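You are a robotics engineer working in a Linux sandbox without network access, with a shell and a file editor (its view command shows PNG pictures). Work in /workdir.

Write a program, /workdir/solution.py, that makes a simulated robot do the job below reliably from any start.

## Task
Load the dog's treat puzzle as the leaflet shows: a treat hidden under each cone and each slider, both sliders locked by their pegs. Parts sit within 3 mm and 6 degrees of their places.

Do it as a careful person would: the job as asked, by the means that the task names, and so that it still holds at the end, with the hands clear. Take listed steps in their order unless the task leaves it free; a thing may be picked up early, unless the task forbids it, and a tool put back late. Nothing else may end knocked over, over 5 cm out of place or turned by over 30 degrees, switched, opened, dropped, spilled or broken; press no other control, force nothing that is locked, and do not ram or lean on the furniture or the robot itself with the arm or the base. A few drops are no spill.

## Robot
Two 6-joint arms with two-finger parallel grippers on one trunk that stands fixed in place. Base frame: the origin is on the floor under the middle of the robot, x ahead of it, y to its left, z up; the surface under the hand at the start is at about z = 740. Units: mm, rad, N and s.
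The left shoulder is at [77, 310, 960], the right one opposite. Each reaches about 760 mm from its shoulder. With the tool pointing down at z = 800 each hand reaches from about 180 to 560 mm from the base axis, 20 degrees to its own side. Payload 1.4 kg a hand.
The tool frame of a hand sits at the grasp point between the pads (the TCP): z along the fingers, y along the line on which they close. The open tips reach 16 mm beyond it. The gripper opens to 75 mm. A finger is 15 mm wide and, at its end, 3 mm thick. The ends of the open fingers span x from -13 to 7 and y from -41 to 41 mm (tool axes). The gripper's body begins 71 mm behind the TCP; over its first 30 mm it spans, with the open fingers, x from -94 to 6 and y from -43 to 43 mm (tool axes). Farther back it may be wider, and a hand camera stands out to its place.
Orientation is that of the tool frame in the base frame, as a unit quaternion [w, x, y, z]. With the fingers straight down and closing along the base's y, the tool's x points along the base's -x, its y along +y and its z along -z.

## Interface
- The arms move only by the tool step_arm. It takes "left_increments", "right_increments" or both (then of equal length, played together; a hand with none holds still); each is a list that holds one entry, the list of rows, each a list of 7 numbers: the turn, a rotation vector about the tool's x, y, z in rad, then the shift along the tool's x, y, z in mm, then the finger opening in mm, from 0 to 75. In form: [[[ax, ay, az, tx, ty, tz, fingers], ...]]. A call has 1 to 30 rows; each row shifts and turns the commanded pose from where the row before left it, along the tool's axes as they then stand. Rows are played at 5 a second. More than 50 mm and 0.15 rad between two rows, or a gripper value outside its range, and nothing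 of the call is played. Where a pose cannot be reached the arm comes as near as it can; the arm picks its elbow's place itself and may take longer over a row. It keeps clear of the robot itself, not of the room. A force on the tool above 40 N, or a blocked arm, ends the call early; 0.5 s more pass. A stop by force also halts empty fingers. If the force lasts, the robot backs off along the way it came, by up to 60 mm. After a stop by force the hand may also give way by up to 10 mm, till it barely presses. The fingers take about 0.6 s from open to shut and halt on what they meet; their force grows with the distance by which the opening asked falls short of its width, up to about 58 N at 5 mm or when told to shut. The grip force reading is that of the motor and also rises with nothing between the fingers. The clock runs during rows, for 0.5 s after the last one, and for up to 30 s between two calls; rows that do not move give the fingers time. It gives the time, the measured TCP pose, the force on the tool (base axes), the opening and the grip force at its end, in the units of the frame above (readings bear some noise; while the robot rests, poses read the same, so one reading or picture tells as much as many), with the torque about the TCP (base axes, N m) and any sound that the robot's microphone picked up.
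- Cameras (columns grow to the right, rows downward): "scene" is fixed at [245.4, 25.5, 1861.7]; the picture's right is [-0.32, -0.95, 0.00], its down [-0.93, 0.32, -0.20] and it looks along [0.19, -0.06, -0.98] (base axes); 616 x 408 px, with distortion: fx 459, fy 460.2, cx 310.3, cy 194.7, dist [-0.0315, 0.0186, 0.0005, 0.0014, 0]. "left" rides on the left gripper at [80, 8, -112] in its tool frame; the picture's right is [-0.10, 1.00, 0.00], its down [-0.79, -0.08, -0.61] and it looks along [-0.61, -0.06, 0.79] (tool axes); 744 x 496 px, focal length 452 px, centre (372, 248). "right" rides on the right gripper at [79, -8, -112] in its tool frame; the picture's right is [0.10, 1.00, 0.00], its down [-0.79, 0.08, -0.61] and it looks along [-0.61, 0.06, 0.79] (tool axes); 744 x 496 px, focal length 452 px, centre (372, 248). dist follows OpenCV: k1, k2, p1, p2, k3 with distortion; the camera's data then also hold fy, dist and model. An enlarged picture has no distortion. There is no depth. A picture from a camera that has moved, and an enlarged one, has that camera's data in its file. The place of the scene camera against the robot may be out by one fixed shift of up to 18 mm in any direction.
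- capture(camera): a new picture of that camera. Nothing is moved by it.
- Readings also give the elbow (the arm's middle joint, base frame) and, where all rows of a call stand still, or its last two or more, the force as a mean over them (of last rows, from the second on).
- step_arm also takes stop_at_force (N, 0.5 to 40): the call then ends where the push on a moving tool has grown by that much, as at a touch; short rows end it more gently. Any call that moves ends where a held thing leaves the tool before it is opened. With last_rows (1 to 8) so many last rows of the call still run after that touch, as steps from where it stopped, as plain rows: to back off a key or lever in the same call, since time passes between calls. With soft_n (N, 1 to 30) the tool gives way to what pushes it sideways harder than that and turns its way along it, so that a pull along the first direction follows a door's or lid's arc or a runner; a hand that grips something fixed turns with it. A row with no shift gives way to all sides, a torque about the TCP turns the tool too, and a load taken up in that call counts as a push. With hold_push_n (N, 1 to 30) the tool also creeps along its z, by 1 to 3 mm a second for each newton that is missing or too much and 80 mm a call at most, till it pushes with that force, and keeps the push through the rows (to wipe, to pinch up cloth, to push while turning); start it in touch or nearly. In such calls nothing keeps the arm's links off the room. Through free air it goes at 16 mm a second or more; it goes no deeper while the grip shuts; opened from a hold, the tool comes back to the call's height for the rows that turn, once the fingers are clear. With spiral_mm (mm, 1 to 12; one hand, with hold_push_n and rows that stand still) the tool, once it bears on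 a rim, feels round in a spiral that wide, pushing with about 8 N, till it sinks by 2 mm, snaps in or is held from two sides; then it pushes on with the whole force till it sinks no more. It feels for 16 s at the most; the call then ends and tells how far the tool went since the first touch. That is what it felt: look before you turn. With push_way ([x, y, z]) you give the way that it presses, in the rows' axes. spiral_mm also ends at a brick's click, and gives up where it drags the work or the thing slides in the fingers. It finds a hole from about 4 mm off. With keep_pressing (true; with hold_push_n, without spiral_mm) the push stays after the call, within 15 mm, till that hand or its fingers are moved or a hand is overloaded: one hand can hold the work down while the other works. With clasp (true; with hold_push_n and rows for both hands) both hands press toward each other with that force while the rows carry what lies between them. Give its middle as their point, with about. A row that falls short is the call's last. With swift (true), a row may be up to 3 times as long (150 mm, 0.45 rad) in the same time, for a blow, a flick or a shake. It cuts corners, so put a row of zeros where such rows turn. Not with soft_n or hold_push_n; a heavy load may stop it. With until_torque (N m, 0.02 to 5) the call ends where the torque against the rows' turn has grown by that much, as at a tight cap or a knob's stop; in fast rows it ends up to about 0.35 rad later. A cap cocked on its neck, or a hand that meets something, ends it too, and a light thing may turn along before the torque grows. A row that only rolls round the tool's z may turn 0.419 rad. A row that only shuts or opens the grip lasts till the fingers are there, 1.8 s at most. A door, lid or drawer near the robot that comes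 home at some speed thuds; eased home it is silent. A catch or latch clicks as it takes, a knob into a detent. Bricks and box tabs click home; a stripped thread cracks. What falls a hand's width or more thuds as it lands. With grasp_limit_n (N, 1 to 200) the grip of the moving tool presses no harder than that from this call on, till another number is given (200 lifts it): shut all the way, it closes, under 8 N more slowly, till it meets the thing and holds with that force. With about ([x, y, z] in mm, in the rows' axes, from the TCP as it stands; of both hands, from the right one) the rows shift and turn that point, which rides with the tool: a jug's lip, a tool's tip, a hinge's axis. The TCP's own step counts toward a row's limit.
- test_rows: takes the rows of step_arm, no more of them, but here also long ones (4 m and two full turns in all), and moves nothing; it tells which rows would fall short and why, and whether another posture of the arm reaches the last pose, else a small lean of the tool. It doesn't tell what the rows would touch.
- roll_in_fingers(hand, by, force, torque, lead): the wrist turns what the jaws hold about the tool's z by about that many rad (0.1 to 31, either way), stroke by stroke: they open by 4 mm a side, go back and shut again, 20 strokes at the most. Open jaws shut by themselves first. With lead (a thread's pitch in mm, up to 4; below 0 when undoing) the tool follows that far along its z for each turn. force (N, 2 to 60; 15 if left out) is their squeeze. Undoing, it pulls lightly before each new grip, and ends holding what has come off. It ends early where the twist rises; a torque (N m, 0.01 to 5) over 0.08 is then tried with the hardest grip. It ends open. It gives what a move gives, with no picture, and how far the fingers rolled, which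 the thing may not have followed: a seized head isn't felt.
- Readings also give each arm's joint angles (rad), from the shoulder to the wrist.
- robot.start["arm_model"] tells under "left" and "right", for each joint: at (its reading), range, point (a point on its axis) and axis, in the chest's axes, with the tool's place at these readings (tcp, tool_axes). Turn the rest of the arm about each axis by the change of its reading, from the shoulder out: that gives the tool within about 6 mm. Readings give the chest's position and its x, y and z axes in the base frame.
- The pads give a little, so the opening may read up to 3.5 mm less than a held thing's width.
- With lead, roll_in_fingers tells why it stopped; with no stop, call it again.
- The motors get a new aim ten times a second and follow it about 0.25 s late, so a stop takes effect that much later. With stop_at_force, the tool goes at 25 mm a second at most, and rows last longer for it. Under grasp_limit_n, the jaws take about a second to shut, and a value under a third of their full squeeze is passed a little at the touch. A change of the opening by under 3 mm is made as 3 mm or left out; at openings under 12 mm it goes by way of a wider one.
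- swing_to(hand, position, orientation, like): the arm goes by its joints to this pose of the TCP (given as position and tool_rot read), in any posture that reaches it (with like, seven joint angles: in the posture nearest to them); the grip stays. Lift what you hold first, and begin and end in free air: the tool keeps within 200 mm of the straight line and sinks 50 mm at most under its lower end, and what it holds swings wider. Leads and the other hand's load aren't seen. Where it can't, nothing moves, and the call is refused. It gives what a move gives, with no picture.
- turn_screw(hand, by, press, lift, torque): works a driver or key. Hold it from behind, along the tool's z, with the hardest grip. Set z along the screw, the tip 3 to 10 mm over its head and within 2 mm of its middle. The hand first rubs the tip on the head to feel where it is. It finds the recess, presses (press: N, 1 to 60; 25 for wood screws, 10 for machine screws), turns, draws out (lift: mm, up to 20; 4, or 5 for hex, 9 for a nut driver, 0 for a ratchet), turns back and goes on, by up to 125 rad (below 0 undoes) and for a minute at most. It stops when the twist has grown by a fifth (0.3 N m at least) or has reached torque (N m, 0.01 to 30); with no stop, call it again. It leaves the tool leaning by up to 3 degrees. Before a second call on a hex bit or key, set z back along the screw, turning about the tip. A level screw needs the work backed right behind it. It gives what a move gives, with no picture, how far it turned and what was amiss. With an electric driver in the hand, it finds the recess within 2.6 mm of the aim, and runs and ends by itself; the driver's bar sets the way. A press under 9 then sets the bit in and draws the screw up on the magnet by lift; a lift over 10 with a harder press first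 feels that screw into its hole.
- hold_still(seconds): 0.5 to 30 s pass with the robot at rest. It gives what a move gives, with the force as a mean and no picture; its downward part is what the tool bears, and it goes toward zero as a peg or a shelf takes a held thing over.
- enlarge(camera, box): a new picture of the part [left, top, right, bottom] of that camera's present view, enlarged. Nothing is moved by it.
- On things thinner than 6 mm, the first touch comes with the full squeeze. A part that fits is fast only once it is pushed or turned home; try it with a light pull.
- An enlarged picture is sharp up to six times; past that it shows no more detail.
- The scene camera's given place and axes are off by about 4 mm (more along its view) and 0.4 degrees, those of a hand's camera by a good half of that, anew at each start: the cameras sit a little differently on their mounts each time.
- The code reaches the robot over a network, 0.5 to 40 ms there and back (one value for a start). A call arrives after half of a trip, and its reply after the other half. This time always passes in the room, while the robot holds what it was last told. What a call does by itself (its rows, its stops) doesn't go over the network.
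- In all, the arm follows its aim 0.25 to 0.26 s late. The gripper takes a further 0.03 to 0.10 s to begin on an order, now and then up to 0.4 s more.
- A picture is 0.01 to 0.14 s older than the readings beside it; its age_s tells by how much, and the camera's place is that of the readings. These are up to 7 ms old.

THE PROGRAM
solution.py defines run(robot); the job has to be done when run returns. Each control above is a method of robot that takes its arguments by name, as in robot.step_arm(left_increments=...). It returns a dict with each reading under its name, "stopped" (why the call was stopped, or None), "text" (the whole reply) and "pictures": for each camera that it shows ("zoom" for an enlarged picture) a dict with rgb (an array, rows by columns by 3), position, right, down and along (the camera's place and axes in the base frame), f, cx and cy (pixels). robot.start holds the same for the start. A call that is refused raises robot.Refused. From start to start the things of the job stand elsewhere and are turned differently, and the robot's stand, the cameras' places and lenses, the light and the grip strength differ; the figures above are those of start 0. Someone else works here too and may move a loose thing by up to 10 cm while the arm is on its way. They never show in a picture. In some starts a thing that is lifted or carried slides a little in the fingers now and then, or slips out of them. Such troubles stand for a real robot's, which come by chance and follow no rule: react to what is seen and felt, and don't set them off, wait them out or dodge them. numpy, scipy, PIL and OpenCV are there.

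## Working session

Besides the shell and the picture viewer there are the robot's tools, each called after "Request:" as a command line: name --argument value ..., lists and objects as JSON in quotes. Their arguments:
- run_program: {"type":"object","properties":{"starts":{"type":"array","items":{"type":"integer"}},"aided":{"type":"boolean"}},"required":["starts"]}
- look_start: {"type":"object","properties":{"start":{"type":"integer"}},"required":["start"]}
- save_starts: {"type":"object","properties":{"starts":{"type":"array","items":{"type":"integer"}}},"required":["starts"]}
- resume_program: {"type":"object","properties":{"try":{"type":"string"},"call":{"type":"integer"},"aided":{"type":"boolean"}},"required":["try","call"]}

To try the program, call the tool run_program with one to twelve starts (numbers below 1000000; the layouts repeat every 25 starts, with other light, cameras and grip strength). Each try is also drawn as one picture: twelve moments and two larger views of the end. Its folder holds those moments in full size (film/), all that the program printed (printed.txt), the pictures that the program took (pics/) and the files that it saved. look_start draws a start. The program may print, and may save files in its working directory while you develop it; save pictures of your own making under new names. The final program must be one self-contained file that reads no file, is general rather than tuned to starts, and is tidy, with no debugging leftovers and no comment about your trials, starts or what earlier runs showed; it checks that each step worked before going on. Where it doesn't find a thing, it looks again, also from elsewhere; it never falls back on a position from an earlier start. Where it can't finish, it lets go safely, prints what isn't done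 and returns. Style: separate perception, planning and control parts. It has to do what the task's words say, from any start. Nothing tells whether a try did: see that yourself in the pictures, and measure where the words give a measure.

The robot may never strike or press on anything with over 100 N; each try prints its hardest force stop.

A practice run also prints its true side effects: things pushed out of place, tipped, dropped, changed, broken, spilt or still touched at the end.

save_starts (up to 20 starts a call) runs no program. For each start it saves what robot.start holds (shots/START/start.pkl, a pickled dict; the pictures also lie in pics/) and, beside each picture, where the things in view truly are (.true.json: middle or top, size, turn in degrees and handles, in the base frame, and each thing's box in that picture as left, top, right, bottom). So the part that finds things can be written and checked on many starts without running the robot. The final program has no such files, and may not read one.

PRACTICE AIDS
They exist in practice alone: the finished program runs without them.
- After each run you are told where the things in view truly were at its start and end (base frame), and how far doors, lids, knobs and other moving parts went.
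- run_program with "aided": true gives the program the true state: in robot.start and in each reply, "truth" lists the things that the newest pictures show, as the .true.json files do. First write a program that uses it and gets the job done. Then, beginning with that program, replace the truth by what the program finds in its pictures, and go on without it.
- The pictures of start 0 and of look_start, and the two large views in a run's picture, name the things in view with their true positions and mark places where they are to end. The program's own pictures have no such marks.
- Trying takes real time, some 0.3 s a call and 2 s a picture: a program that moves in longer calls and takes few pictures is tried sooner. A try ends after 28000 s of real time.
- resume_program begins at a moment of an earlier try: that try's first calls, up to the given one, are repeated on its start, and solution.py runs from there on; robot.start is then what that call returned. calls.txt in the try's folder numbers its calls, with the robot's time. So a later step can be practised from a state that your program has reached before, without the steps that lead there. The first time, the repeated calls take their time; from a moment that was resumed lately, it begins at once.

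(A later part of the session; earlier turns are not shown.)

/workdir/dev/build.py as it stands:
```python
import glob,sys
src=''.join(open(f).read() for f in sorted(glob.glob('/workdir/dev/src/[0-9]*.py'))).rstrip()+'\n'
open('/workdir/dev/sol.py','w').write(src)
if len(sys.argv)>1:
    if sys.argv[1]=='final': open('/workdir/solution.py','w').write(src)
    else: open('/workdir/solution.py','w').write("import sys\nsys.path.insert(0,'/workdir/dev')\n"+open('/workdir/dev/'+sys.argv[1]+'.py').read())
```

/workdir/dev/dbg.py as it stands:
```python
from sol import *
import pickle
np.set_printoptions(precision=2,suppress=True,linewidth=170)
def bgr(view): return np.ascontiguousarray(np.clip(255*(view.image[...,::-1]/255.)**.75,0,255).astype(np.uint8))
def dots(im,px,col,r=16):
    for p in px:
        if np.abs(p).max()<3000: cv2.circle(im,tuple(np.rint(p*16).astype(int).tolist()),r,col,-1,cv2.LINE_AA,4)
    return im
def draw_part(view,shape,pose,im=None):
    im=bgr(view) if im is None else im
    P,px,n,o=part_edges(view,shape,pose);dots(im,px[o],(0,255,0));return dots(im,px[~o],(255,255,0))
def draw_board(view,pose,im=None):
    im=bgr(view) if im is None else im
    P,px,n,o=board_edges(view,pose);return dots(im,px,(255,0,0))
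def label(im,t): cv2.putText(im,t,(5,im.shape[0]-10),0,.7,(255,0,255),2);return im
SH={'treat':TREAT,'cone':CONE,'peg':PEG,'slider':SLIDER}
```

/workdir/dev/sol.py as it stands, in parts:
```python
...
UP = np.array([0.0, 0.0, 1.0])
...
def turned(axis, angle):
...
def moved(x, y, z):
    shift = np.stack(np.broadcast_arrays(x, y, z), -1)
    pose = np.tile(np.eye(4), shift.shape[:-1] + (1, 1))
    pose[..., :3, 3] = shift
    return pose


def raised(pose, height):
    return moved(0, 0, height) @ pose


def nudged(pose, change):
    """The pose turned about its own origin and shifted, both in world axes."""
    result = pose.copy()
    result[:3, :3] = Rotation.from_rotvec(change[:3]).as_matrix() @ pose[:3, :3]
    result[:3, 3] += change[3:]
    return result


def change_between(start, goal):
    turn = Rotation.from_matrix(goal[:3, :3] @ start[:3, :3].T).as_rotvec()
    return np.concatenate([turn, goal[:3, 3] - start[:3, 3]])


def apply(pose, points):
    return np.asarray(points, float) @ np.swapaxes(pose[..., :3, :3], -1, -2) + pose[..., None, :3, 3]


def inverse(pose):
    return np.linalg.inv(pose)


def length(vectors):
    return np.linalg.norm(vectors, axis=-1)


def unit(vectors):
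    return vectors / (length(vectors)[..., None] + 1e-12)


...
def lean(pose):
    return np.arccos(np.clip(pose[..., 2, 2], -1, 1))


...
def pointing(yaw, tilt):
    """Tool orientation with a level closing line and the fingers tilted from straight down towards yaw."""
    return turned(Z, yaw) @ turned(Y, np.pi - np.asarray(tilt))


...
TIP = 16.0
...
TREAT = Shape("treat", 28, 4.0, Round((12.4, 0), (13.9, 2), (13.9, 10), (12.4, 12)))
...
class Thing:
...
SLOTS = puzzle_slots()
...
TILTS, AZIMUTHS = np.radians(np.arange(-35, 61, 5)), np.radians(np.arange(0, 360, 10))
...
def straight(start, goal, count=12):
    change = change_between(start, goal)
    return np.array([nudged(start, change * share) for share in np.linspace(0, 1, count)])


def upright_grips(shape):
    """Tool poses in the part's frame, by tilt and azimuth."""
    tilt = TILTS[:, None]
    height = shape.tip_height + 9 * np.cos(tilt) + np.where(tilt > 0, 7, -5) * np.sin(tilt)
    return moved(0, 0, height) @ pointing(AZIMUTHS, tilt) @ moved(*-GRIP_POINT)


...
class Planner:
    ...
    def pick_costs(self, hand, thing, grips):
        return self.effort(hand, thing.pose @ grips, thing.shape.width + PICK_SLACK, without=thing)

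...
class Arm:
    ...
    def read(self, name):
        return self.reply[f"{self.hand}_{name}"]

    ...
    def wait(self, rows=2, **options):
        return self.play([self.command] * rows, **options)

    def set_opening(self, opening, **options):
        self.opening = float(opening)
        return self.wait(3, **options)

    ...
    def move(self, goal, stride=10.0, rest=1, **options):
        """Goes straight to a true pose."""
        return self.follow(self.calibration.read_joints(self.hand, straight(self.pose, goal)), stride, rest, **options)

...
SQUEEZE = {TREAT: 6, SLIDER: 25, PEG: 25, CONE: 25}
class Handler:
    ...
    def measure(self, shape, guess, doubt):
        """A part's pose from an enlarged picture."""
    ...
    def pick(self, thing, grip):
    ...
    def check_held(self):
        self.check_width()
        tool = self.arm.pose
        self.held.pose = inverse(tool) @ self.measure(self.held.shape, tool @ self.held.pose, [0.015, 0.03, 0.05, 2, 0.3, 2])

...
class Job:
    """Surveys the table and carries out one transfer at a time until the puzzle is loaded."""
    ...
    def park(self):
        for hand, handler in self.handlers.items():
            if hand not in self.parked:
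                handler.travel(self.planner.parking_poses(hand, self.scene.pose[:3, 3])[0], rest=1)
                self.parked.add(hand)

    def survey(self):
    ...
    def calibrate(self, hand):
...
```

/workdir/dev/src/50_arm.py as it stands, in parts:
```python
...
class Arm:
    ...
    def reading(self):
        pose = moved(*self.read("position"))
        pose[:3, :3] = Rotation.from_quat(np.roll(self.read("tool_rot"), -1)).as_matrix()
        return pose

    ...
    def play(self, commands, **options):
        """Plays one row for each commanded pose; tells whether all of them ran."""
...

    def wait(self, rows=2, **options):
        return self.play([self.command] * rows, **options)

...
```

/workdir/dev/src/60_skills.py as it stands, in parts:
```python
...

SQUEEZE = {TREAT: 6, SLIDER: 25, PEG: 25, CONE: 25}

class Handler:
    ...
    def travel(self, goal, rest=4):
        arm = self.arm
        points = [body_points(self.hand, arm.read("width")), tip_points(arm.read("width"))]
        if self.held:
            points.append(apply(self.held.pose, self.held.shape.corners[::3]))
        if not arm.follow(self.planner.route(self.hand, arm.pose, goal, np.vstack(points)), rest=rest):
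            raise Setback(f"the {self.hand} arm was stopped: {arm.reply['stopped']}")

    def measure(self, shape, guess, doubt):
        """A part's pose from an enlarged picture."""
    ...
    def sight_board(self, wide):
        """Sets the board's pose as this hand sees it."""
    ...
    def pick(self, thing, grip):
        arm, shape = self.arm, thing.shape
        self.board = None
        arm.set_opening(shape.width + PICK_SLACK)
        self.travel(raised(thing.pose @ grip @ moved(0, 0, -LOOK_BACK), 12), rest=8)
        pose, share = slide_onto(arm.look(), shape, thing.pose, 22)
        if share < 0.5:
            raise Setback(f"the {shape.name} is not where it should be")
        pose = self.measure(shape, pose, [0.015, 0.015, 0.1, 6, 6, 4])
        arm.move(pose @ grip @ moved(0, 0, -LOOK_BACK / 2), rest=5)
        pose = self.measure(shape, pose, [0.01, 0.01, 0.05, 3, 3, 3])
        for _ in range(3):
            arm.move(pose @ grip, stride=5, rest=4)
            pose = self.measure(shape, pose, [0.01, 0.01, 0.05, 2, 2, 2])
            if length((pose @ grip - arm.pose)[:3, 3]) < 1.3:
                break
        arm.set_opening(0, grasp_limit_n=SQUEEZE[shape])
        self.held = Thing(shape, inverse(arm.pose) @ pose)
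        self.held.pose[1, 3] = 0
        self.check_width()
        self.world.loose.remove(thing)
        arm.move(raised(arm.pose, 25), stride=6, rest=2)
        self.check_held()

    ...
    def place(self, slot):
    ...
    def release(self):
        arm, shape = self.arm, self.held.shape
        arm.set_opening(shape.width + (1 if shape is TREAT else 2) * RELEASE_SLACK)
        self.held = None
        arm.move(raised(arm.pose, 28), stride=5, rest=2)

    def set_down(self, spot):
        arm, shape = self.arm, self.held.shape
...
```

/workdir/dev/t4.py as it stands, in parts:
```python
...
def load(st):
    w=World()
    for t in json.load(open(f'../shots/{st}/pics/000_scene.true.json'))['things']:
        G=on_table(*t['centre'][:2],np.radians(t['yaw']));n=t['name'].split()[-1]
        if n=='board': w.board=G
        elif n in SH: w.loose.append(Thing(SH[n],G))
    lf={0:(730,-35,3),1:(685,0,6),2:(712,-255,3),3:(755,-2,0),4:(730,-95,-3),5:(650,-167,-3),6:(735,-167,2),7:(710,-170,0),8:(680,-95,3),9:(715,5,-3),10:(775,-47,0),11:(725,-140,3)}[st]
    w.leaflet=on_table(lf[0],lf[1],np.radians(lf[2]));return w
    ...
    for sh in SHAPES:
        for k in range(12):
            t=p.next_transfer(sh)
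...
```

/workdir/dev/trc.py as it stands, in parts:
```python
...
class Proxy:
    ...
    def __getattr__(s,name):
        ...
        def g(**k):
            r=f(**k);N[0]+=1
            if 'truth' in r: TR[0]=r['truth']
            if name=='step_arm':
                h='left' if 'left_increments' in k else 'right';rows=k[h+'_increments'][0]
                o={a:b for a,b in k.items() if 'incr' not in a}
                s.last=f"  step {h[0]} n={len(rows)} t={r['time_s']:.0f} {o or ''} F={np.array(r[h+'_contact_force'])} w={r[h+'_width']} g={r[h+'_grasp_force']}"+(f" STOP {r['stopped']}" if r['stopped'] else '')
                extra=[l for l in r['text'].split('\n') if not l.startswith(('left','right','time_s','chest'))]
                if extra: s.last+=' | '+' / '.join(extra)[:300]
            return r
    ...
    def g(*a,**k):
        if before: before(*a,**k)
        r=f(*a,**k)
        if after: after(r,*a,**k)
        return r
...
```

View /tmp/m.png

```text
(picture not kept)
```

```bash
cd /workdir/runs/012_start0 && python3 - <<'EOF'
import pickle,numpy as np
np.set_printoptions(precision=1,suppress=True,linewidth=200)
o=pickle.load(open('out.pkl','rb'))
for n,R in o.items():
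    print(n,np.degrees(R['hold'][0][7:13]))
    for k,v in R.items():
        v=np.array(v);print(' ',k,'dt',np.diff(v[:,0]).mean().round(1))
        lag=v[:,4:7]-v[:,1:4]
        for i in range(3): print('    ','xyz'[i],lag[:,i])
        if k in('down1','hold'):
            for j in range(4): print('      j',j,'cmd',(v[:,7+j]-v[0,7+j])*1000,'read',(v[:,13+j]-v[0,13+j])*1000)
EOF
```

```text
A [11.2 38.4 80.4 50.5 -0.8 -0.7]
  hold dt 0.7
     x [0.  0.  0.  0.  0.  0.  0.1 0.1 0.1 0.1]
     y [-1.2 -1.2 -1.2 -1.3 -1.3 -1.3 -1.3 -1.3 -1.3 -1.3]
     z [-0.3 -0.3 -0.3 -0.3 -0.3 -0.3 -0.3 -0.3 -0.3 -0.3]
      j 0 cmd [0. 0. 0. 0. 0. 0. 0. 0. 0. 0.] read [0. 0. 0. 0. 0. 0. 0. 0. 0. 0.]
      j 1 cmd [0. 0. 0. 0. 0. 0. 0. 0. 0. 0.] read [0. 0. 0. 0. 0. 0. 0. 0. 0. 0.]
      j 2 cmd [0. 0. 0. 0. 0. 0. 0. 0. 0. 0.] read [0. 0. 0. 0. 0. 0. 0. 0. 0. 0.]
      j 3 cmd [0. 0. 0. 0. 0. 0. 0. 0. 0. 0.] read [0. 0. 0. 0. 0. 0. 0. 0. 0. 0.]
  down1 dt 0.7
     x [-0.7 -0.4 -0.4  0.  -0.8  0.  -0.5  0.  -0.1  0.4  1.   0.6]
     y [-0.9 -0.6 -0.6 -0.5 -1.  -1.3 -0.2 -0.2  0.   0.1 -0.3  0.2]
     z [-0.7 -0.6  0.5 -0.2 -0.5  0.3  0.8  0.9  0.4  1.   0.7  1.6]
      j 0 cmd [0. 0. 0. 0. 0. 0. 0. 0. 0. 0. 0. 0.] read [ 0.  0.  0.  0.  0. -1.  2.  0.  2.  2.  0.  2.]
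      j 1 cmd [ 0.   1.1  2.2  3.3  4.4  5.6  6.7  7.9  9.  10.2 11.4 12.6] read [ 0.  3.  3.  7.  7.  7.  9. 10. 14. 16. 17. 17.]
      j 2 cmd [ 0.   2.3  4.6  6.8  9.  11.3 13.5 15.6 17.8 19.9 22.1 24.2] read [ 0. -4. -4. -4.  3.  3.  5.  3.  5.  3.  7.  7.]
      j 3 cmd [  0.   -3.4  -6.7 -10.1 -13.5 -16.8 -20.2 -23.5 -26.8 -30.2 -33.5 -36.8] read [  0.   0.   0.  -3.  -7. -10. -12. -14. -17. -17. -22. -22.]
  up1 dt 0.7
     x [ 0.6  0.2 -0.3 -0.3 -0.2  0.6  0.1 -0.3 -0.2  0.7  0.6  0.5]
     y [ 0.2  0.3 -0.2 -0.2 -0.4 -0.6 -0.4 -0.5 -0.1  0.2  0.4  0.4]
     z [ 0.6 -0.2 -1.1 -2.1 -1.6 -0.6 -1.2 -1.  -1.5 -1.2 -0.7 -1.9]
  down3 dt 1.1
     x [-0.1 -0.9  0.   0.   0.7  0.4  0.9]
     y [-0.1 -0.3 -0.1 -0.1 -1.2 -0.7 -1.4]
     z [-0.1 -0.2  0.6  1.7  1.1  0.3 -2.4]
  x dt 0.9
     x [ 0.5  1.4 -0.1 -0.9 -0.4  0.4 -0.3 -0.6 -1.1 -0.3 -0.7]
     y [-0.2 -0.5  0.  -0.2 -0.3 -0.3 -0.2  0.2 -0.5  0.1 -0.5]
     z [-1.  -0.6 -1.1 -1.6 -1.2 -1.  -2.  -1.7 -0.9 -0.  -0.6]
  y dt 0.9
     x [-0.7  0.2 -0.2 -0.6 -0.6 -0.1 -0.4 -0.7 -0.7  1.1  0.8]
     y [-0.6 -0.6 -0.3 -0.3  0.7  0.  -0.4 -1.2 -1.5 -0.5 -1. ]
     z [-0.7  0.3 -0.4 -0.5 -0.5 -0.1 -0.7 -0.6 -0.9 -0.2 -0.2]
  rep dt 2.6
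     x [-0.2 -0.5  0.1  0.2 -0.8  0.3]
     y [-0.3 -1.4 -0.5 -1.2 -0.4 -0.1]
     z [ 1.   0.2 -0.5 -0.5 -0.9 -0.5]
B [13.6 44.1 81.3  9.5  1.   0.9]
  hold dt 0.7
     x [0.5 0.5 0.5 0.5 0.4 0.4 0.4 0.4 0.4 0.4]
     y [-0.8 -0.8 -0.8 -0.8 -0.8 -0.8 -0.8 -0.8 -0.8 -0.8]
     z [ 0.1  0.1  0.1  0.1  0.1  0.1  0.1 -0.  -0.  -0. ]
      j 0 cmd [0. 0. 0. 0. 0. 0. 0. 0. 0. 0.] read [0. 0. 0. 0. 0. 0. 0. 0. 0. 0.]
      j 1 cmd [0. 0. 0. 0. 0. 0. 0. 0. 0. 0.] read [0. 0. 0. 0. 0. 0. 0. 0. 0. 0.]
      j 2 cmd [0. 0. 0. 0. 0. 0. 0. 0. 0. 0.] read [0. 0. 0. 0. 0. 0. 0. 0. 0. 0.]
      j 3 cmd [0. 0. 0. 0. 0. 0. 0. 0. 0. 0.] read [0. 0. 0. 0. 0. 0. 0. 0. 0. 0.]
  down1 dt 0.7
     x [1.  0.9 0.7 0.3 0.4 0.1 0.  0.  0.2 0.2 0.3 0.4]
     y [-1.3 -1.6 -1.9 -1.8 -1.3 -1.6 -1.2 -1.2 -1.  -1.  -1.9 -2.1]
     z [ 0.4  1.   0.1 -0.1 -0.6 -0.5 -1.1 -0.2 -0.9 -0.  -0.6 -0.1]
      j 0 cmd [0. 0. 0. 0. 0. 0. 0. 0. 0. 0. 0. 0.] read [0. 0. 0. 0. 0. 0. 0. 0. 2. 2. 0. 0.]
      j 1 cmd [ 0.   1.5  3.1  4.6  6.2  7.7  9.3 10.9 12.5 14.1 15.7 17.4] read [ 0.  0.  2.  4.  7.  7.  9.  9. 12. 12. 14. 16.]
      j 2 cmd [ 0.   1.5  3.1  4.6  6.1  7.6  9.  10.5 11.9 13.3 14.7 16.1] read [ 0.  2.  7. 10. 10. 14. 17. 17. 19. 19. 23. 23.]
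      j 3 cmd [  0.   -3.1  -6.1  -9.2 -12.3 -15.3 -18.3 -21.4 -24.4 -27.4 -30.4 -33.4] read [  0.  -3.  -9. -14. -16. -21. -26. -26. -31. -31. -37. -38.]
  up1 dt 0.7
     x [ 0.5  0.7  0.2  0.3  0.3 -0.2  0.1  0.2  0.3  0.1 -0.6 -0.6]
     y [-1.9 -2.2 -2.1 -2.2 -1.3 -1.1 -1.3 -1.6 -1.8 -2.2 -1.8 -1. ]
     z [-1.  -1.7 -2.6 -2.5 -2.9 -1.6 -2.2 -2.1 -2.5 -2.4 -2.3 -2.5]
  down3 dt 1.1
     x [-0.5 -0.1  0.7  1.1  0.8 -0.1  0.2]
     y [-0.9 -1.3 -1.7 -1.1 -2.  -1.8 -1. ]
     z [-0.   0.9  0.5 -1.  -1.5 -0.9 -2.8]
  x dt 0.9
     x [ 0.8 -0.2  0.6  0.2 -0.2 -0.7  0.1 -0.7  0.1 -0.4  0.7]
     y [-0.5 -1.6 -1.4 -1.2 -1.1 -1.4 -0.9 -0.3 -0.8 -0.9 -1.2]
     z [-0.5 -0.6  0.5 -1.1 -2.7 -2.8 -3.  -2.6 -1.3 -1.1 -0.8]
  y dt 0.9
     x [ 1.2  1.2  0.8  0.6  0.8  1.7  1.9  0.9 -0.1 -0.6 -0.1]
     y [-0.7 -1.6 -1.5 -1.6 -0.7 -0.7 -0.5 -0.9 -1.3 -1.9 -1. ]
     z [-0.4 -0.4 -0.4 -0.6 -0.5 -0.6 -0.  -0.8 -2.  -3.2 -2.2]
  rep dt 2.6
     x [-0.1  0.7  0.   0.1  0.6 -0.3]
     y [-1.2 -1.3 -1.  -1.3 -1.6 -0.4]
     z [-0.7 -2.2 -1.3  0.6 -0.6 -2.1]
```

```bash
cd /workdir/dev && cat > e4.py <<'EOF'
from trc import *
def run(robot):
    robot=Proxy(robot);job=Job(robot);sol.SQUEEZE[TREAT]=2
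    job.park();job.survey();job.calibrate('right')
    H=job.handlers['right'];a=H.arm;out=[]
    th=min((t for t in job.world.loose if t.shape is TREAT),key=lambda t:length(t.pose[:2,3]-(440,-350)))
    grips=upright_grips(TREAT);c=job.planner.pick_costs('right',th,grips);i=list(np.degrees(TILTS).round()).index(15);j=c[i].argmin()
    H.pick(th,grips[i,j]);a.move(raised(th.pose,1)@inverse(H.held.pose),stride=5,rest=3);a.set_opening(45)
    pose=H.measure(TREAT,th.pose,[.01,.01,.05,3,3,2]);pose[:3,:3]=th.pose[:3,:3]
    rng=np.random.default_rng()
    for tl in (0,15,30):
      for tip in (1.5,4,7):
        for k in range(8):
          op=(33,37,60,31)[k%4];lim=(1,3)[k//4]
          grip=raised(grips[list(np.degrees(TILTS).round()).index(tl),j],tip-4)
          if k==0:
              a.move(raised(pose@grip,8),rest=3);pose=H.measure(TREAT,pose,[.01,.01,.05,3,3,2]);pose[:3,:3]=th.pose[:3,:3]
          a.move(pose@grip,stride=5,rest=2);a.set_opening(0,grasp_limit_n=lim);H.held=Thing(TREAT,inverse(a.pose)@pose);H.held.pose[1,3]=0
          w0,g0=a.read('width'),a.read('grasp_force')
          base=pose.copy();a.move(raised(base,15.2-tip)@inverse(H.held.pose),stride=5,rest=2)
          try: H.check_held()
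          except Setback as e: print('lost',tl,tip,lim,w0,g0);a.set_opening(45);pose=H.measure(TREAT,base,[.01,.01,.05,3,3,1]);continue
          p0=a.pose@H.held.pose;hp=H.held.pose.copy()
          a.set_opening(op);a.opening=45.;a.wait(1);g=p0.copy();g[:3,:3]=base[:3,:3];g[2,3]=base[2,3]
          pose=H.measure(TREAT,g,[.01,.01,.05,3,3,1]);pose[:3,:3]=th.pose[:3,:3];d=(pose-p0)[:3,3]
          y=a.pose[:3,1];x=np.cross(y,UP);out.append((tl,tip,op,lim,w0,g0,*hp[:3,3],lean(p0)*57,d@x,d@y,d[2]));np.save('out.npy',out)
EOF
python3 build.py e4
```

```text
(no output)
```

Request:
run_program --starts '[0]'

```text
start 0: the program ran to its end; ended at 696 s after 547 calls; force stops 0; side effects: none; picture: runs/013_start0/film.png
truly, at the start (base frame, mm): puzzle board middle [509.0, -101.0, 756.0], turned -173.0 degrees; round dog treat middle [400.0, 80.0, 746.0], turned 7.0 degrees; round dog treat middle [316.0, 102.0, 746.0], turned 156.0 degrees; round dog treat middle [504.0, 226.0, 746.0], turned 102.0 degrees; round dog treat middle [436.0, -370.0, 746.0], turned 73.0 degrees; round dog treat middle [370.0, -400.0, 746.0], turned 121.0 degrees; puzzle cone middle [495.0, 86.0, 764.0], turned 66.0 degrees; puzzle cone middle [522.0, 163.0, 764.0], turned -75.0 degrees; puzzle cone middle [530.0, -473.0, 764.0], turned 51.0 degrees; puzzle slider middle [630.0, 67.0, 756.0], turned -99.0 degrees; locking peg middle [594.0, 189.0, 765.0], turned -15.0 degrees; puzzle slider middle [694.0, -287.0, 756.0], turned -8.0 degrees; locking peg middle [569.0, -272.0, 765.0], turned -97.0 degrees
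truly, at the end (base frame, mm): puzzle board middle [509.0, -101.0, 756.0], turned -173.0 degrees; round dog treat middle [400.0, 80.0, 746.0], turned 7.0 degrees; round dog treat middle [316.0, 102.0, 746.0], turned 156.0 degrees; round dog treat middle [504.0, 226.0, 746.0], turned 102.0 degrees; round dog treat middle [445.0, -397.0, 746.0], turned 60.0 degrees; round dog treat middle [370.0, -400.0, 746.0], turned 121.0 degrees; puzzle cone middle [495.0, 86.0, 764.0], turned 66.0 degrees; puzzle cone middle [522.0, 163.0, 764.0], turned -75.0 degrees; puzzle cone middle [530.0, -473.0, 764.0], turned 51.0 degrees; puzzle slider middle [630.0, 67.0, 756.0], turned -99.0 degrees; locking peg middle [594.0, 189.0, 765.0], turned -15.0 degrees; puzzle slider middle [694.0, -287.0, 756.0], turned -8.0 degrees; locking peg middle [569.0, -272.0, 765.0], turned -97.0 degrees
lost 30 1.5 1 42.3 0.4
lost 30 1.5 1 42.3 0.9
```

```bash
cd /workdir/runs/013_start0 && python3 - <<'EOF'
import numpy as np
np.set_printoptions(precision=1,suppress=True,linewidth=200,threshold=9999)
o=np.load('out.npy');print(o)
d=np.hypot(o[:,-3],o[:,-2])
for c,n in enumerate(('tilt','tip','open','lim')):
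    for v in np.unique(o[:,c]): m=o[:,c]==v;print(n,v,m.sum(),'mean %.2f'%d[m].mean(),'>2:',(d[m]>2).sum(),'g %.1f max %.1f'%(o[m,5].mean(),o[m,5].max()))
EOF
```

```text
[[  0.    1.5  33.    1.   26.2   4.8  -1.   -0.1  18.1   0.3  -5.6   2.1 -13.2]
 [  0.    1.5  37.    1.   26.9   3.1  -1.8   0.   18.    0.4  -0.4  -0.1 -11.8]
 [  0.    1.5  60.    1.   27.3   1.8  -0.7   0.   17.7   0.6  -1.9   0.6 -12.7]
 [  0.    1.5  31.    1.   26.9   2.6   0.1   0.   18.    0.2  -0.5   0.4 -12.6]
 [  0.    1.5  33.    3.   26.6   3.9  -0.8  -0.1  18.1   0.2  -0.   -0.  -13. ]
 [  0.    1.5  37.    3.   26.2   5.3  -1.3  -0.   17.8   0.3  -0.4   0.3 -12.1]
 [  0.    1.5  60.    3.   26.9   2.9  -1.8   0.   17.8   0.3  -4.7   2.  -11.4]
 [  0.    1.5  31.    3.   26.2   7.   -1.3  -0.1  18.5   0.3   1.5  -0.8 -12.9]
 [  0.    4.   33.    1.   26.6   3.5  -0.4  -0.   20.9   0.1  -4.6  -1.4 -10.2]
 [  0.    4.   37.    1.   26.6   3.9  -0.2   0.   20.6   0.2  -0.2  -0.1 -11. ]
 [  0.    4.   60.    1.   24.8  20.   -0.3  -0.1  20.8   0.   -0.   -0.2 -10.7]
 [  0.    4.   31.    1.   25.9   6.1  -1.2  -0.1  20.4   0.1  -0.4  -0.1 -11.3]
 [  0.    4.   33.    3.   25.9   6.7  -1.6  -0.1  22.    0.1  -0.2   0.2  -9. ]
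 [  0.    4.   37.    3.   25.9   6.4  -0.1  -0.   19.5   0.6   0.6  -0.1 -10.4]
 [  0.    4.   60.    3.   26.2   3.8  -0.1  -0.1  21.3   0.1   1.1   2.1 -11.5]
 [  0.    4.   31.    3.   26.2   4.6  -0.4  -0.1  19.1   0.5  -0.5  -0.9  -9.1]
 [  0.    7.   33.    1.   26.6   2.7  -0.2  -0.1  23.1   0.4   0.7   0.   -7.5]
 [  0.    7.   37.    1.   26.2   3.8  -0.1   0.   24.1   0.4  -0.3  -0.1  -7.4]
 [  0.    7.   60.    1.   26.6   1.7  -0.1  -0.2  23.6   0.1   0.1   0.6  -7.2]
 [  0.    7.   31.    1.   25.2   7.9  -1.   -0.1  23.4   0.2  -0.6  -0.2  -6.9]
 [  0.    7.   33.    3.   25.5   6.8  -1.3  -0.1  25.7   0.4  -0.2  -0.   -6.9]
 [  0.    7.   37.    3.   25.5   7.7  -0.8  -0.   24.8   0.4   0.3   0.2  -6.1]
 [  0.    7.   60.    3.   25.5   5.9  -1.   -0.   23.7   0.6  -3.2  -2.4  -5.6]
 [  0.    7.   31.    3.   25.9   3.7  -0.2  -0.   23.2   0.7   0.6  -0.6  -7.4]
 [ 15.    1.5  33.    1.   25.5   6.3   2.4   0.1  18.8   0.2   0.2  -0.5 -13.3]
 [ 15.    1.5  37.    1.   26.6   0.7   2.5   0.1  19.    0.2  -0.4  -0.4 -12.7]
 [ 15.    1.5  60.    1.   25.5   6.1   2.6  -0.   19.1   0.2   0.2  -0.8 -12.7]
 [ 15.    1.5  31.    1.   26.2   3.    3.4   0.   19.3   0.5  -2.4  -1.1 -12.7]
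 [ 15.    1.5  33.    3.   25.5   6.6   4.6  -0.1  18.3   0.3   0.1   1.  -13.4]
 [ 15.    1.5  37.    3.   25.9   4.1   3.    0.1  19.6   0.4  -1.5  -0.5 -13.7]
 [ 15.    1.5  60.    3.   25.2   7.4   3.5   0.   19.8   0.2  -5.4   0.  -13.4]
 [ 15.    1.5  31.    3.   32.9   2.4   5.    0.1  19.6   0.6   0.4   0.1 -12.7]
 [ 15.    4.   33.    1.   26.2   2.9   4.1   0.2  21.1   0.2   0.3  -0.   -9.7]
 [ 15.    4.   37.    1.   25.5   6.2   4.1   0.1  22.    0.5   2.    0.6  -9.8]
 [ 15.    4.   60.    1.   26.2   3.    3.3   0.1  22.2   0.6  -2.2  -3.8  -9.2]
 [ 15.    4.   31.    1.   25.9   3.7   4.8   0.1  21.    1.3  -4.3  -0.7 -10. ]
 [ 15.    4.   33.    3.   25.5   7.3   5.    0.   20.5   0.   -6.    1.9 -10. ]
 [ 15.    4.   37.    3.   26.2   4.    3.6  -0.2  21.7   0.6  -1.5   0.   -9.1]
 [ 15.    4.   60.    3.   25.5   7.2   4.8   0.1  19.8   0.3   1.2  -0.1  -9.1]
 [ 15.    4.   31.    3.   25.5   7.1   4.1   0.1  19.4   0.1   1.2  -1.   -9.5]
 [ 15.    7.   33.    1.   26.9   1.5   5.7  -0.   24.5   0.5   0.2  -1.3  -7.7]
 [ 15.    7.   37.    1.   26.6   3.3   5.6  -0.1  23.4   0.4   0.4   0.3  -7.3]
 [ 15.    7.   60.    1.   26.6   1.8   4.1  -0.1  24.3   0.6   0.1  -0.4  -6.6]
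 [ 15.    7.   31.    1.   25.5   5.9   4.1   0.1  24.7   0.1  -0.7   0.6  -6.7]
 [ 15.    7.   33.    3.   26.2   3.3   4.2   0.   23.7   0.3  -1.2  -2.1  -7.3]
 [ 15.    7.   37.    3.   25.5   7.1   6.4  -0.   22.8   0.2  -0.4  -0.1  -6.8]
 [ 15.    7.   60.    3.   25.5   6.9   5.3   0.2  24.3   0.   -0.7   0.1  -6.6]
 [ 15.    7.   31.    3.   26.2   4.    5.4   0.1  23.9   0.2  -3.1  -2.1  -7.6]
 [ 30.    1.5  37.    1.   26.6   6.    7.7  -0.1  17.2   0.2   0.7   0.3 -14.5]
 [ 30.    1.5  31.    1.   25.5   7.2   5.5  -0.   19.    0.3  -0.4  -0.1 -14.2]
 [ 30.    1.5  33.    3.   26.2   2.9   6.9  -0.   17.7   0.2  -0.   -0.1 -13.5]
 [ 30.    1.5  37.    3.   25.5   7.4   7.1  -0.   18.    0.2   0.1   0.8 -11.8]
 [ 30.    1.5  60.    3.   26.2   4.1   6.9  -0.1  17.8   0.1  -0.8   0.3 -13.7]
 [ 30.    1.5  31.    3.   25.5   2.4   9.4   0.1  19.1   0.3  -3.9  -1.1 -12.7]
 [ 30.    4.   33.    1.   26.2   3.5   7.7  -0.   20.3   0.4  -1.8   0.7  -9.4]
 [ 30.    4.   37.    1.   26.6   2.3   8.1   0.   21.2   0.4  -1.8  -0.3 -10.2]
 [ 30.    4.   60.    1.   26.2   3.    7.6   0.1  22.1   0.1   0.3  -0.9 -11.3]
 [ 30.    4.   31.    1.   26.6   2.4   7.8   0.1  20.4   0.3   0.1  -2.4 -11.2]
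 [ 30.    4.   33.    3.   26.2   3.5   8.1   0.   20.2   0.5  -1.5  -0.2 -10.6]
 [ 30.    4.   37.    3.   25.5   7.    8.4  -0.   20.6   0.3  -1.5  -0.3 -11. ]
 [ 30.    4.   60.    3.   25.5   5.4   8.7  -0.1  20.2   0.3  -0.8  -0.8 -10.9]
 [ 30.    4.   31.    3.   25.5   5.9   7.2  -0.   18.8   0.1   0.1  -0.1 -11. ]
 [ 30.    7.   33.    1.   26.2   3.5  10.1  -0.1  23.1   0.2  -3.2   0.5  -8.7]
 [ 30.    7.   37.    1.   26.6   1.2  10.2  -0.1  21.9   0.4  -0.7  -1.1  -7.5]
 [ 30.    7.   60.    1.   26.6   1.4   9.8  -0.   22.9   0.6   0.7  -1.   -8.1]
 [ 30.    7.   31.    1.   26.2   2.8   9.   -0.   22.6   0.2  -0.2   0.8  -6.5]
 [ 30.    7.   33.    3.   26.6   2.1   8.3  -0.   22.2   0.6  -3.2   0.8  -5.9]
 [ 30.    7.   37.    3.   25.5   6.3  10.3  -0.1  21.6   0.2  -0.3   0.3  -7.7]
 [ 30.    7.   60.    3.   25.5   6.5   9.1   0.1  23.7   0.4  -2.2  -0.3  -7.2]
 [ 30.    7.   31.    3.   25.5   6.3   9.1   0.   24.    0.1  -0.3  -0.1  -8.9]]
tilt 0.0 24 mean 1.41 >2: 5 g 5.3 max 20.0
tilt 15.0 24 mean 1.87 >2: 8 g 4.7 max 7.4
tilt 30.0 22 mean 1.42 >2: 5 g 4.2 max 7.4
tip 1.5 22 mean 1.65 >2: 5 g 4.5 max 7.4
tip 4.0 24 mean 1.79 >2: 7 g 5.4 max 20.0
tip 7.0 24 mean 1.28 >2: 6 g 4.3 max 7.9
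open 31.0 18 mean 1.51 >2: 5 g 4.7 max 7.9
open 33.0 17 mean 1.99 >2: 6 g 4.2 max 7.3
open 37.0 18 mean 0.86 >2: 1 g 4.8 max 7.7
open 60.0 17 mean 1.97 >2: 6 g 5.2 max 20.0
lim 1.0 34 mean 1.48 >2: 8 g 4.1 max 20.0
lim 3.0 36 mean 1.66 >2: 10 g 5.3 max 7.7
```

```bash
cd /workdir/dev && python3 - <<'EOF'
s=open('e4.py').read()
s=s.replace("for tl in (0,15,30):","for tl,dx in ((15,-4),(15,0),(15,3.5),(15,-2)):").replace("for tip in (1.5,4,7):","for tip in (4,7):").replace("for k in range(8):","for k in range(12):")
s=s.replace("op=(33,37,60,31)[k%4];lim=(1,3)[k//4]","op=(35,38,42,50)[k%4];lim=(3,4,5)[k//4]")
s=s.replace("j],tip-4)","j],tip-4);grip=moved(*-dx*np.cross(grip[:3,1],UP))@grip").replace("out.append((tl,","out.append((dx,")
open('e4.py','w').write(s)
EOF
python3 build.py e4
```

```text
(no output)
```

Request:
run_program --starts '[0]'

```text
start 0: the program ran to its end; ended at 862 s after 717 calls; force stops 0; side effects: none; picture: runs/014_start0/film.png
truly, at the start (base frame, mm): puzzle board middle [509.0, -101.0, 756.0], turned -173.0 degrees; round dog treat middle [400.0, 80.0, 746.0], turned 7.0 degrees; round dog treat middle [316.0, 102.0, 746.0], turned 156.0 degrees; round dog treat middle [504.0, 226.0, 746.0], turned 102.0 degrees; round dog treat middle [436.0, -370.0, 746.0], turned 73.0 degrees; round dog treat middle [370.0, -400.0, 746.0], turned 121.0 degrees; puzzle cone middle [495.0, 86.0, 764.0], turned 66.0 degrees; puzzle cone middle [522.0, 163.0, 764.0], turned -75.0 degrees; puzzle cone middle [530.0, -473.0, 764.0], turned 51.0 degrees; puzzle slider middle [630.0, 67.0, 756.0], turned -99.0 degrees; locking peg middle [594.0, 189.0, 765.0], turned -15.0 degrees; puzzle slider middle [694.0, -287.0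, 756.0], turned -8.0 degrees; locking peg middle [569.0, -272.0, 765.0], turned -97.0 degrees
truly, at the end (base frame, mm): puzzle board middle [509.0, -101.0, 756.0], turned -173.0 degrees; round dog treat middle [400.0, 80.0, 746.0], turned 7.0 degrees; round dog treat middle [316.0, 102.0, 746.0], turned 156.0 degrees; round dog treat middle [504.0, 226.0, 746.0], turned 102.0 degrees; round dog treat middle [379.0, -353.0, 746.0], turned 79.0 degrees; round dog treat middle [370.0, -400.0, 746.0], turned 121.0 degrees; puzzle cone middle [495.0, 86.0, 764.0], turned 66.0 degrees; puzzle cone middle [522.0, 163.0, 764.0], turned -75.0 degrees; puzzle cone middle [530.0, -473.0, 764.0], turned 51.0 degrees; puzzle slider middle [630.0, 67.0, 756.0], turned -99.0 degrees; locking peg middle [594.0, 189.0, 765.0], turned -15.0 degrees; puzzle slider middle [694.0, -287.0, 756.0], turned -8.0 degrees; locking peg middle [569.0, -272.0, 765.0], turned -97.0 degrees
```

```bash
cd /workdir/runs/014_start0 && python3 - <<'EOF'
import numpy as np
np.set_printoptions(precision=1,suppress=True,linewidth=200,threshold=9999)
o=np.load('out.npy')
d=np.hypot(o[:,-3],o[:,-2]);print(o[d>1.8])
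for c,n in enumerate(('dx','tip','open','lim')):
    for v in np.unique(o[:,c]): m=o[:,c]==v;print(n,v,m.sum(),'mean %.2f'%d[m].mean(),'x %.2f'%o[m,-3].mean(),'>2:',(d[m]>2).sum(),'g %.1f max %.1f'%(o[m,5].mean(),o[m,5].max()),'hx %.1f'%o[m,6].mean())
print(np.sort(o[:,5]))
EOF
```

```text
[[ -4.    4.   38.    3.   26.9   3.    5.5   0.2  22.6   0.6   0.3  -2.1  -9.6]
 [ -4.    4.   35.    5.   25.9   7.9   6.8   0.   21.    0.2  -2.1   1.6  -9.3]
 [ -4.    4.   38.    5.   26.6   3.4   7.4  -0.   21.2   0.2  -0.6  -2.  -11.3]
 [ -4.    4.   50.    5.   25.9   8.    6.8  -0.   20.5   0.1  -4.9  -0.7  -9.1]
 [ -4.    7.   38.    3.   26.6   3.6   8.    0.1  22.5   0.1  -3.   -3.   -8. ]
 [ -4.    7.   42.    4.   25.9   7.1   9.8  -0.1  23.3   0.6  -4.8   0.1  -9.3]
 [ -4.    7.   38.    5.   25.9   7.5   8.6   0.   24.1   0.5  -3.1   2.5  -7. ]
 [ -4.    7.   42.    5.   26.6   3.2   8.5  -0.   24.2   0.1  -3.8  -3.9  -7.7]
 [  0.    4.   42.    5.   25.9   6.8   4.7   0.   21.8   0.3  -5.2   0.4 -10.3]
 [  0.    7.   38.    3.   26.2   4.2   3.6   0.   24.6   0.6  -1.5   2.9  -6.9]
 [  0.    7.   50.    3.   26.2   4.2   2.4  -0.   25.2   0.4  -0.5  -1.8  -7. ]
 [  0.    7.   42.    4.   25.5   8.8   4.5   0.1  23.7   0.5  -3.6   0.1  -7.3]
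 [  3.5   4.   35.    3.   26.2   4.8   0.    0.1  23.7   0.4  -3.    4.   -8.8]
 [  3.5   4.   42.    3.   26.2   4.   -0.3   0.2  23.1   0.3  -3.3   1.9 -10.2]
 [  3.5   4.   50.    4.   25.5   8.2  -0.4   0.1  22.2   0.2  -5.7   0.4 -10.9]
 [  3.5   4.   38.    5.   26.6   3.5  -0.7  -0.   21.3   0.3  -0.7   1.8  -9.1]
 [  3.5   4.   42.    5.   25.9   7.5  -1.5   0.1  22.1   0.2  -1.2  -5.1 -10.1]
 [  3.5   7.   38.    3.   25.9   7.3   0.5   0.   24.8   0.8  -2.6   1.2  -6.9]
 [  3.5   7.   35.    5.   25.5   8.4  -1.2   0.1  24.9   0.2  -2.9   0.7  -5.5]
 [  3.5   7.   50.    5.   26.2   3.3  -0.1   0.1  25.1   0.2  -2.5  -1.4  -7.5]
 [ -2.    4.   38.    3.   26.6   2.3   4.    0.   20.3   0.   -2.    1.   -8.7]
 [ -2.    4.   42.    3.   26.2   3.9   6.7   0.   20.8   0.3  -4.4  -0.   -8.5]
 [ -2.    4.   42.    4.   26.2   3.1   4.4   0.2  20.9   0.6  -3.8   1.4 -10.1]
 [ -2.    4.   50.    4.   25.5   6.9   7.3  -0.   19.9   0.7  -2.5   0.6  -9.4]
 [ -2.    4.   35.    5.   26.2   3.1   4.2  -0.   20.6   0.2  -2.1   0.3  -9. ]
 [ -2.    7.   50.    3.   25.5   7.3   4.3  -0.1  21.6   0.9  -4.3   3.2  -6.1]
 [ -2.    7.   42.    4.   25.5   7.7   5.3   0.1  23.6   0.6  -3.1   0.5  -7.1]
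 [ -2.    7.   42.    5.   25.5   7.1   5.3  -0.1  23.3   0.3  -3.9   2.7  -8.1]]
dx -4.0 24 mean 1.86 x -1.11 >2: 8 g 5.0 max 8.0 hx 7.5
dx -2.0 24 mean 1.60 x -1.09 >2: 8 g 5.4 max 8.3 hx 4.7
dx 0.0 24 mean 1.28 x -0.85 >2: 3 g 5.9 max 8.8 hx 3.6
dx 3.5 24 mean 1.87 x -1.42 >2: 7 g 5.5 max 8.6 hx -0.2
tip 4.0 48 mean 1.69 x -1.16 >2: 14 g 5.1 max 8.4 hx 3.5
tip 7.0 48 mean 1.61 x -1.07 >2: 12 g 5.7 max 8.8 hx 4.3
open 35.0 24 mean 1.18 x -0.74 >2: 4 g 6.3 max 8.6 hx 4.0
open 38.0 24 mean 1.44 x -0.84 >2: 7 g 4.5 max 8.1 hx 3.7
open 42.0 24 mean 2.25 x -1.73 >2: 10 g 5.6 max 8.8 hx 4.1
open 50.0 24 mean 1.73 x -1.15 >2: 5 g 5.3 max 8.4 hx 3.8
lim 3.0 32 mean 1.71 x -0.92 >2: 9 g 4.4 max 7.9 hx 3.8
lim 4.0 32 mean 1.40 x -1.17 >2: 6 g 6.0 max 8.8 hx 3.9
lim 5.0 32 mean 1.85 x -1.26 >2: 11 g 5.9 max 8.8 hx 4.0
[1.9 2.  2.1 2.1 2.2 2.2 2.3 2.7 2.7 2.8 2.8 3.  3.1 3.1 3.2 3.3 3.3 3.3 3.4 3.4 3.4 3.5 3.5 3.5 3.6 3.8 3.8 3.9 4.  4.  4.  4.  4.  4.2 4.2 4.3 4.3 4.3 4.3 4.4 4.5 4.7 4.7 4.8 4.8 4.9 5.  5.5 5.6
 5.7 5.7 6.  6.2 6.2 6.3 6.5 6.5 6.5 6.6 6.8 6.8 6.8 6.9 6.9 6.9 6.9 7.  7.  7.1 7.1 7.2 7.3 7.3 7.4 7.4 7.5 7.5 7.6 7.7 7.7 7.8 7.9 7.9 7.9 7.9 7.9 7.9 8.  8.1 8.2 8.3 8.4 8.4 8.6 8.8 8.8]
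```

```bash
cd /workdir/dev && python3 - <<'EOF'
s=open('src/50_arm.py').read()
s=s.replace('''    def wait(self''','''    def resync(self):
        """In free air: takes up half of the drift between the supposed command and the reading."""
        self.command = nudged(self.command, change_between(self.command, self.reading) / 2)

    def wait(self''')
open('src/50_arm.py','w').write(s)
s=open('src/60_skills.py').read()
s=s.replace("TREAT: 6","TREAT: 3")
s=s.replace('''{arm.reply['stopped']}")
''','''{arm.reply['stopped']}")
        arm.resync()
''')
s=s.replace('''stride=5, rest=4)
            self.sight_board''','''stride=5, rest=2)
            self.arm.resync()
            self.sight_board''')
open('src/60_skills.py','w').write(s)
EOF
cat > e5.py <<'EOF'
from trc import *
def run(robot):
    robot=Proxy(robot);job=Job(robot)
    job.park();job.survey();job.calibrate('right')
    H=job.handlers['right'];a=H.arm;out=[]
    th=min((t for t in job.world.loose if t.shape is TREAT),key=lambda t:length(t.pose[:2,3]-(440,-350)))
    grips=upright_grips(TREAT);c=job.planner.pick_costs('right',th,grips);i=list(np.degrees(TILTS).round()).index(15);j=c[i].argmin()
    slot=[s for s in SLOTS if s.name=='treat under cone 3'][0]
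    H.pick(th,grips[i,j]);H.place(slot)
    a.set_opening(0,grasp_limit_n=20)
    yaw=np.arctan2(-a.pose[0,1],a.pose[1,1]);F=turned(Z,yaw)[:3,:3]
    def see(g):
        H.sight_board(False);p=H.measure(TREAT,H.board@moved(*g),[.01,.01,.01,2,2,.3]);return (inverse(H.board)@p)[:3,3]
    p=see(slot.home[:3,3]);rng=np.random.default_rng(0)
    for tl in (.0,.25,.55):
      for press in (1.5,3,5):
        for k in range(4):
            off=p-slot.home[:3,3];off[2]=0
            want=-off if length(off)>1.5 else np.r_[unit(rng.normal(size=2))*2.8,0]-off
            def tool(q,z): return moved(*apply(H.board,[(q[0],q[1],20.3+z)])[0])@pointing(yaw,tl)@moved(-5.5 if tl>.05 else 0,0,-TIP)
            a.move(tool(p,5),stride=5,rest=2);a.resync();H.sight_board(False)
            def tip(): return F.T@(apply(a.pose,[(5.5 if tl>.05 else 0,0,TIP)])[0]-apply(H.board,[(p[0],p[1],20.3)])[0])
            a.move(tool(p,-press),stride=1.5,rest=1);t0=tip();f0=a.read('contact_force')
            cm=a.command;w=H.board[:3,:3]@want
            a.play(list(straight(cm,moved(*w)@cm,6)[1:]));t1=tip();p1=see(p)
            cm=a.command;a.play(list(straight(cm,raised(cm,press+8),6)[1:]));p2=see(p1)
            R=F.T@H.board[:3,:3]
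            print(tl,press,'want',(R@want)[:2].round(1),'tip',t0.round(1),(t1-t0).round(1),'got',(R@(p1-p))[:2].round(1),(R@(p2-p))[:2].round(1),'off',length((p2-slot.home[:3,3])[:2]).round(1));p=p2
    a.move(raised(a.pose,60))
EOF
python3 build.py e5
```

```text
(no output)
```

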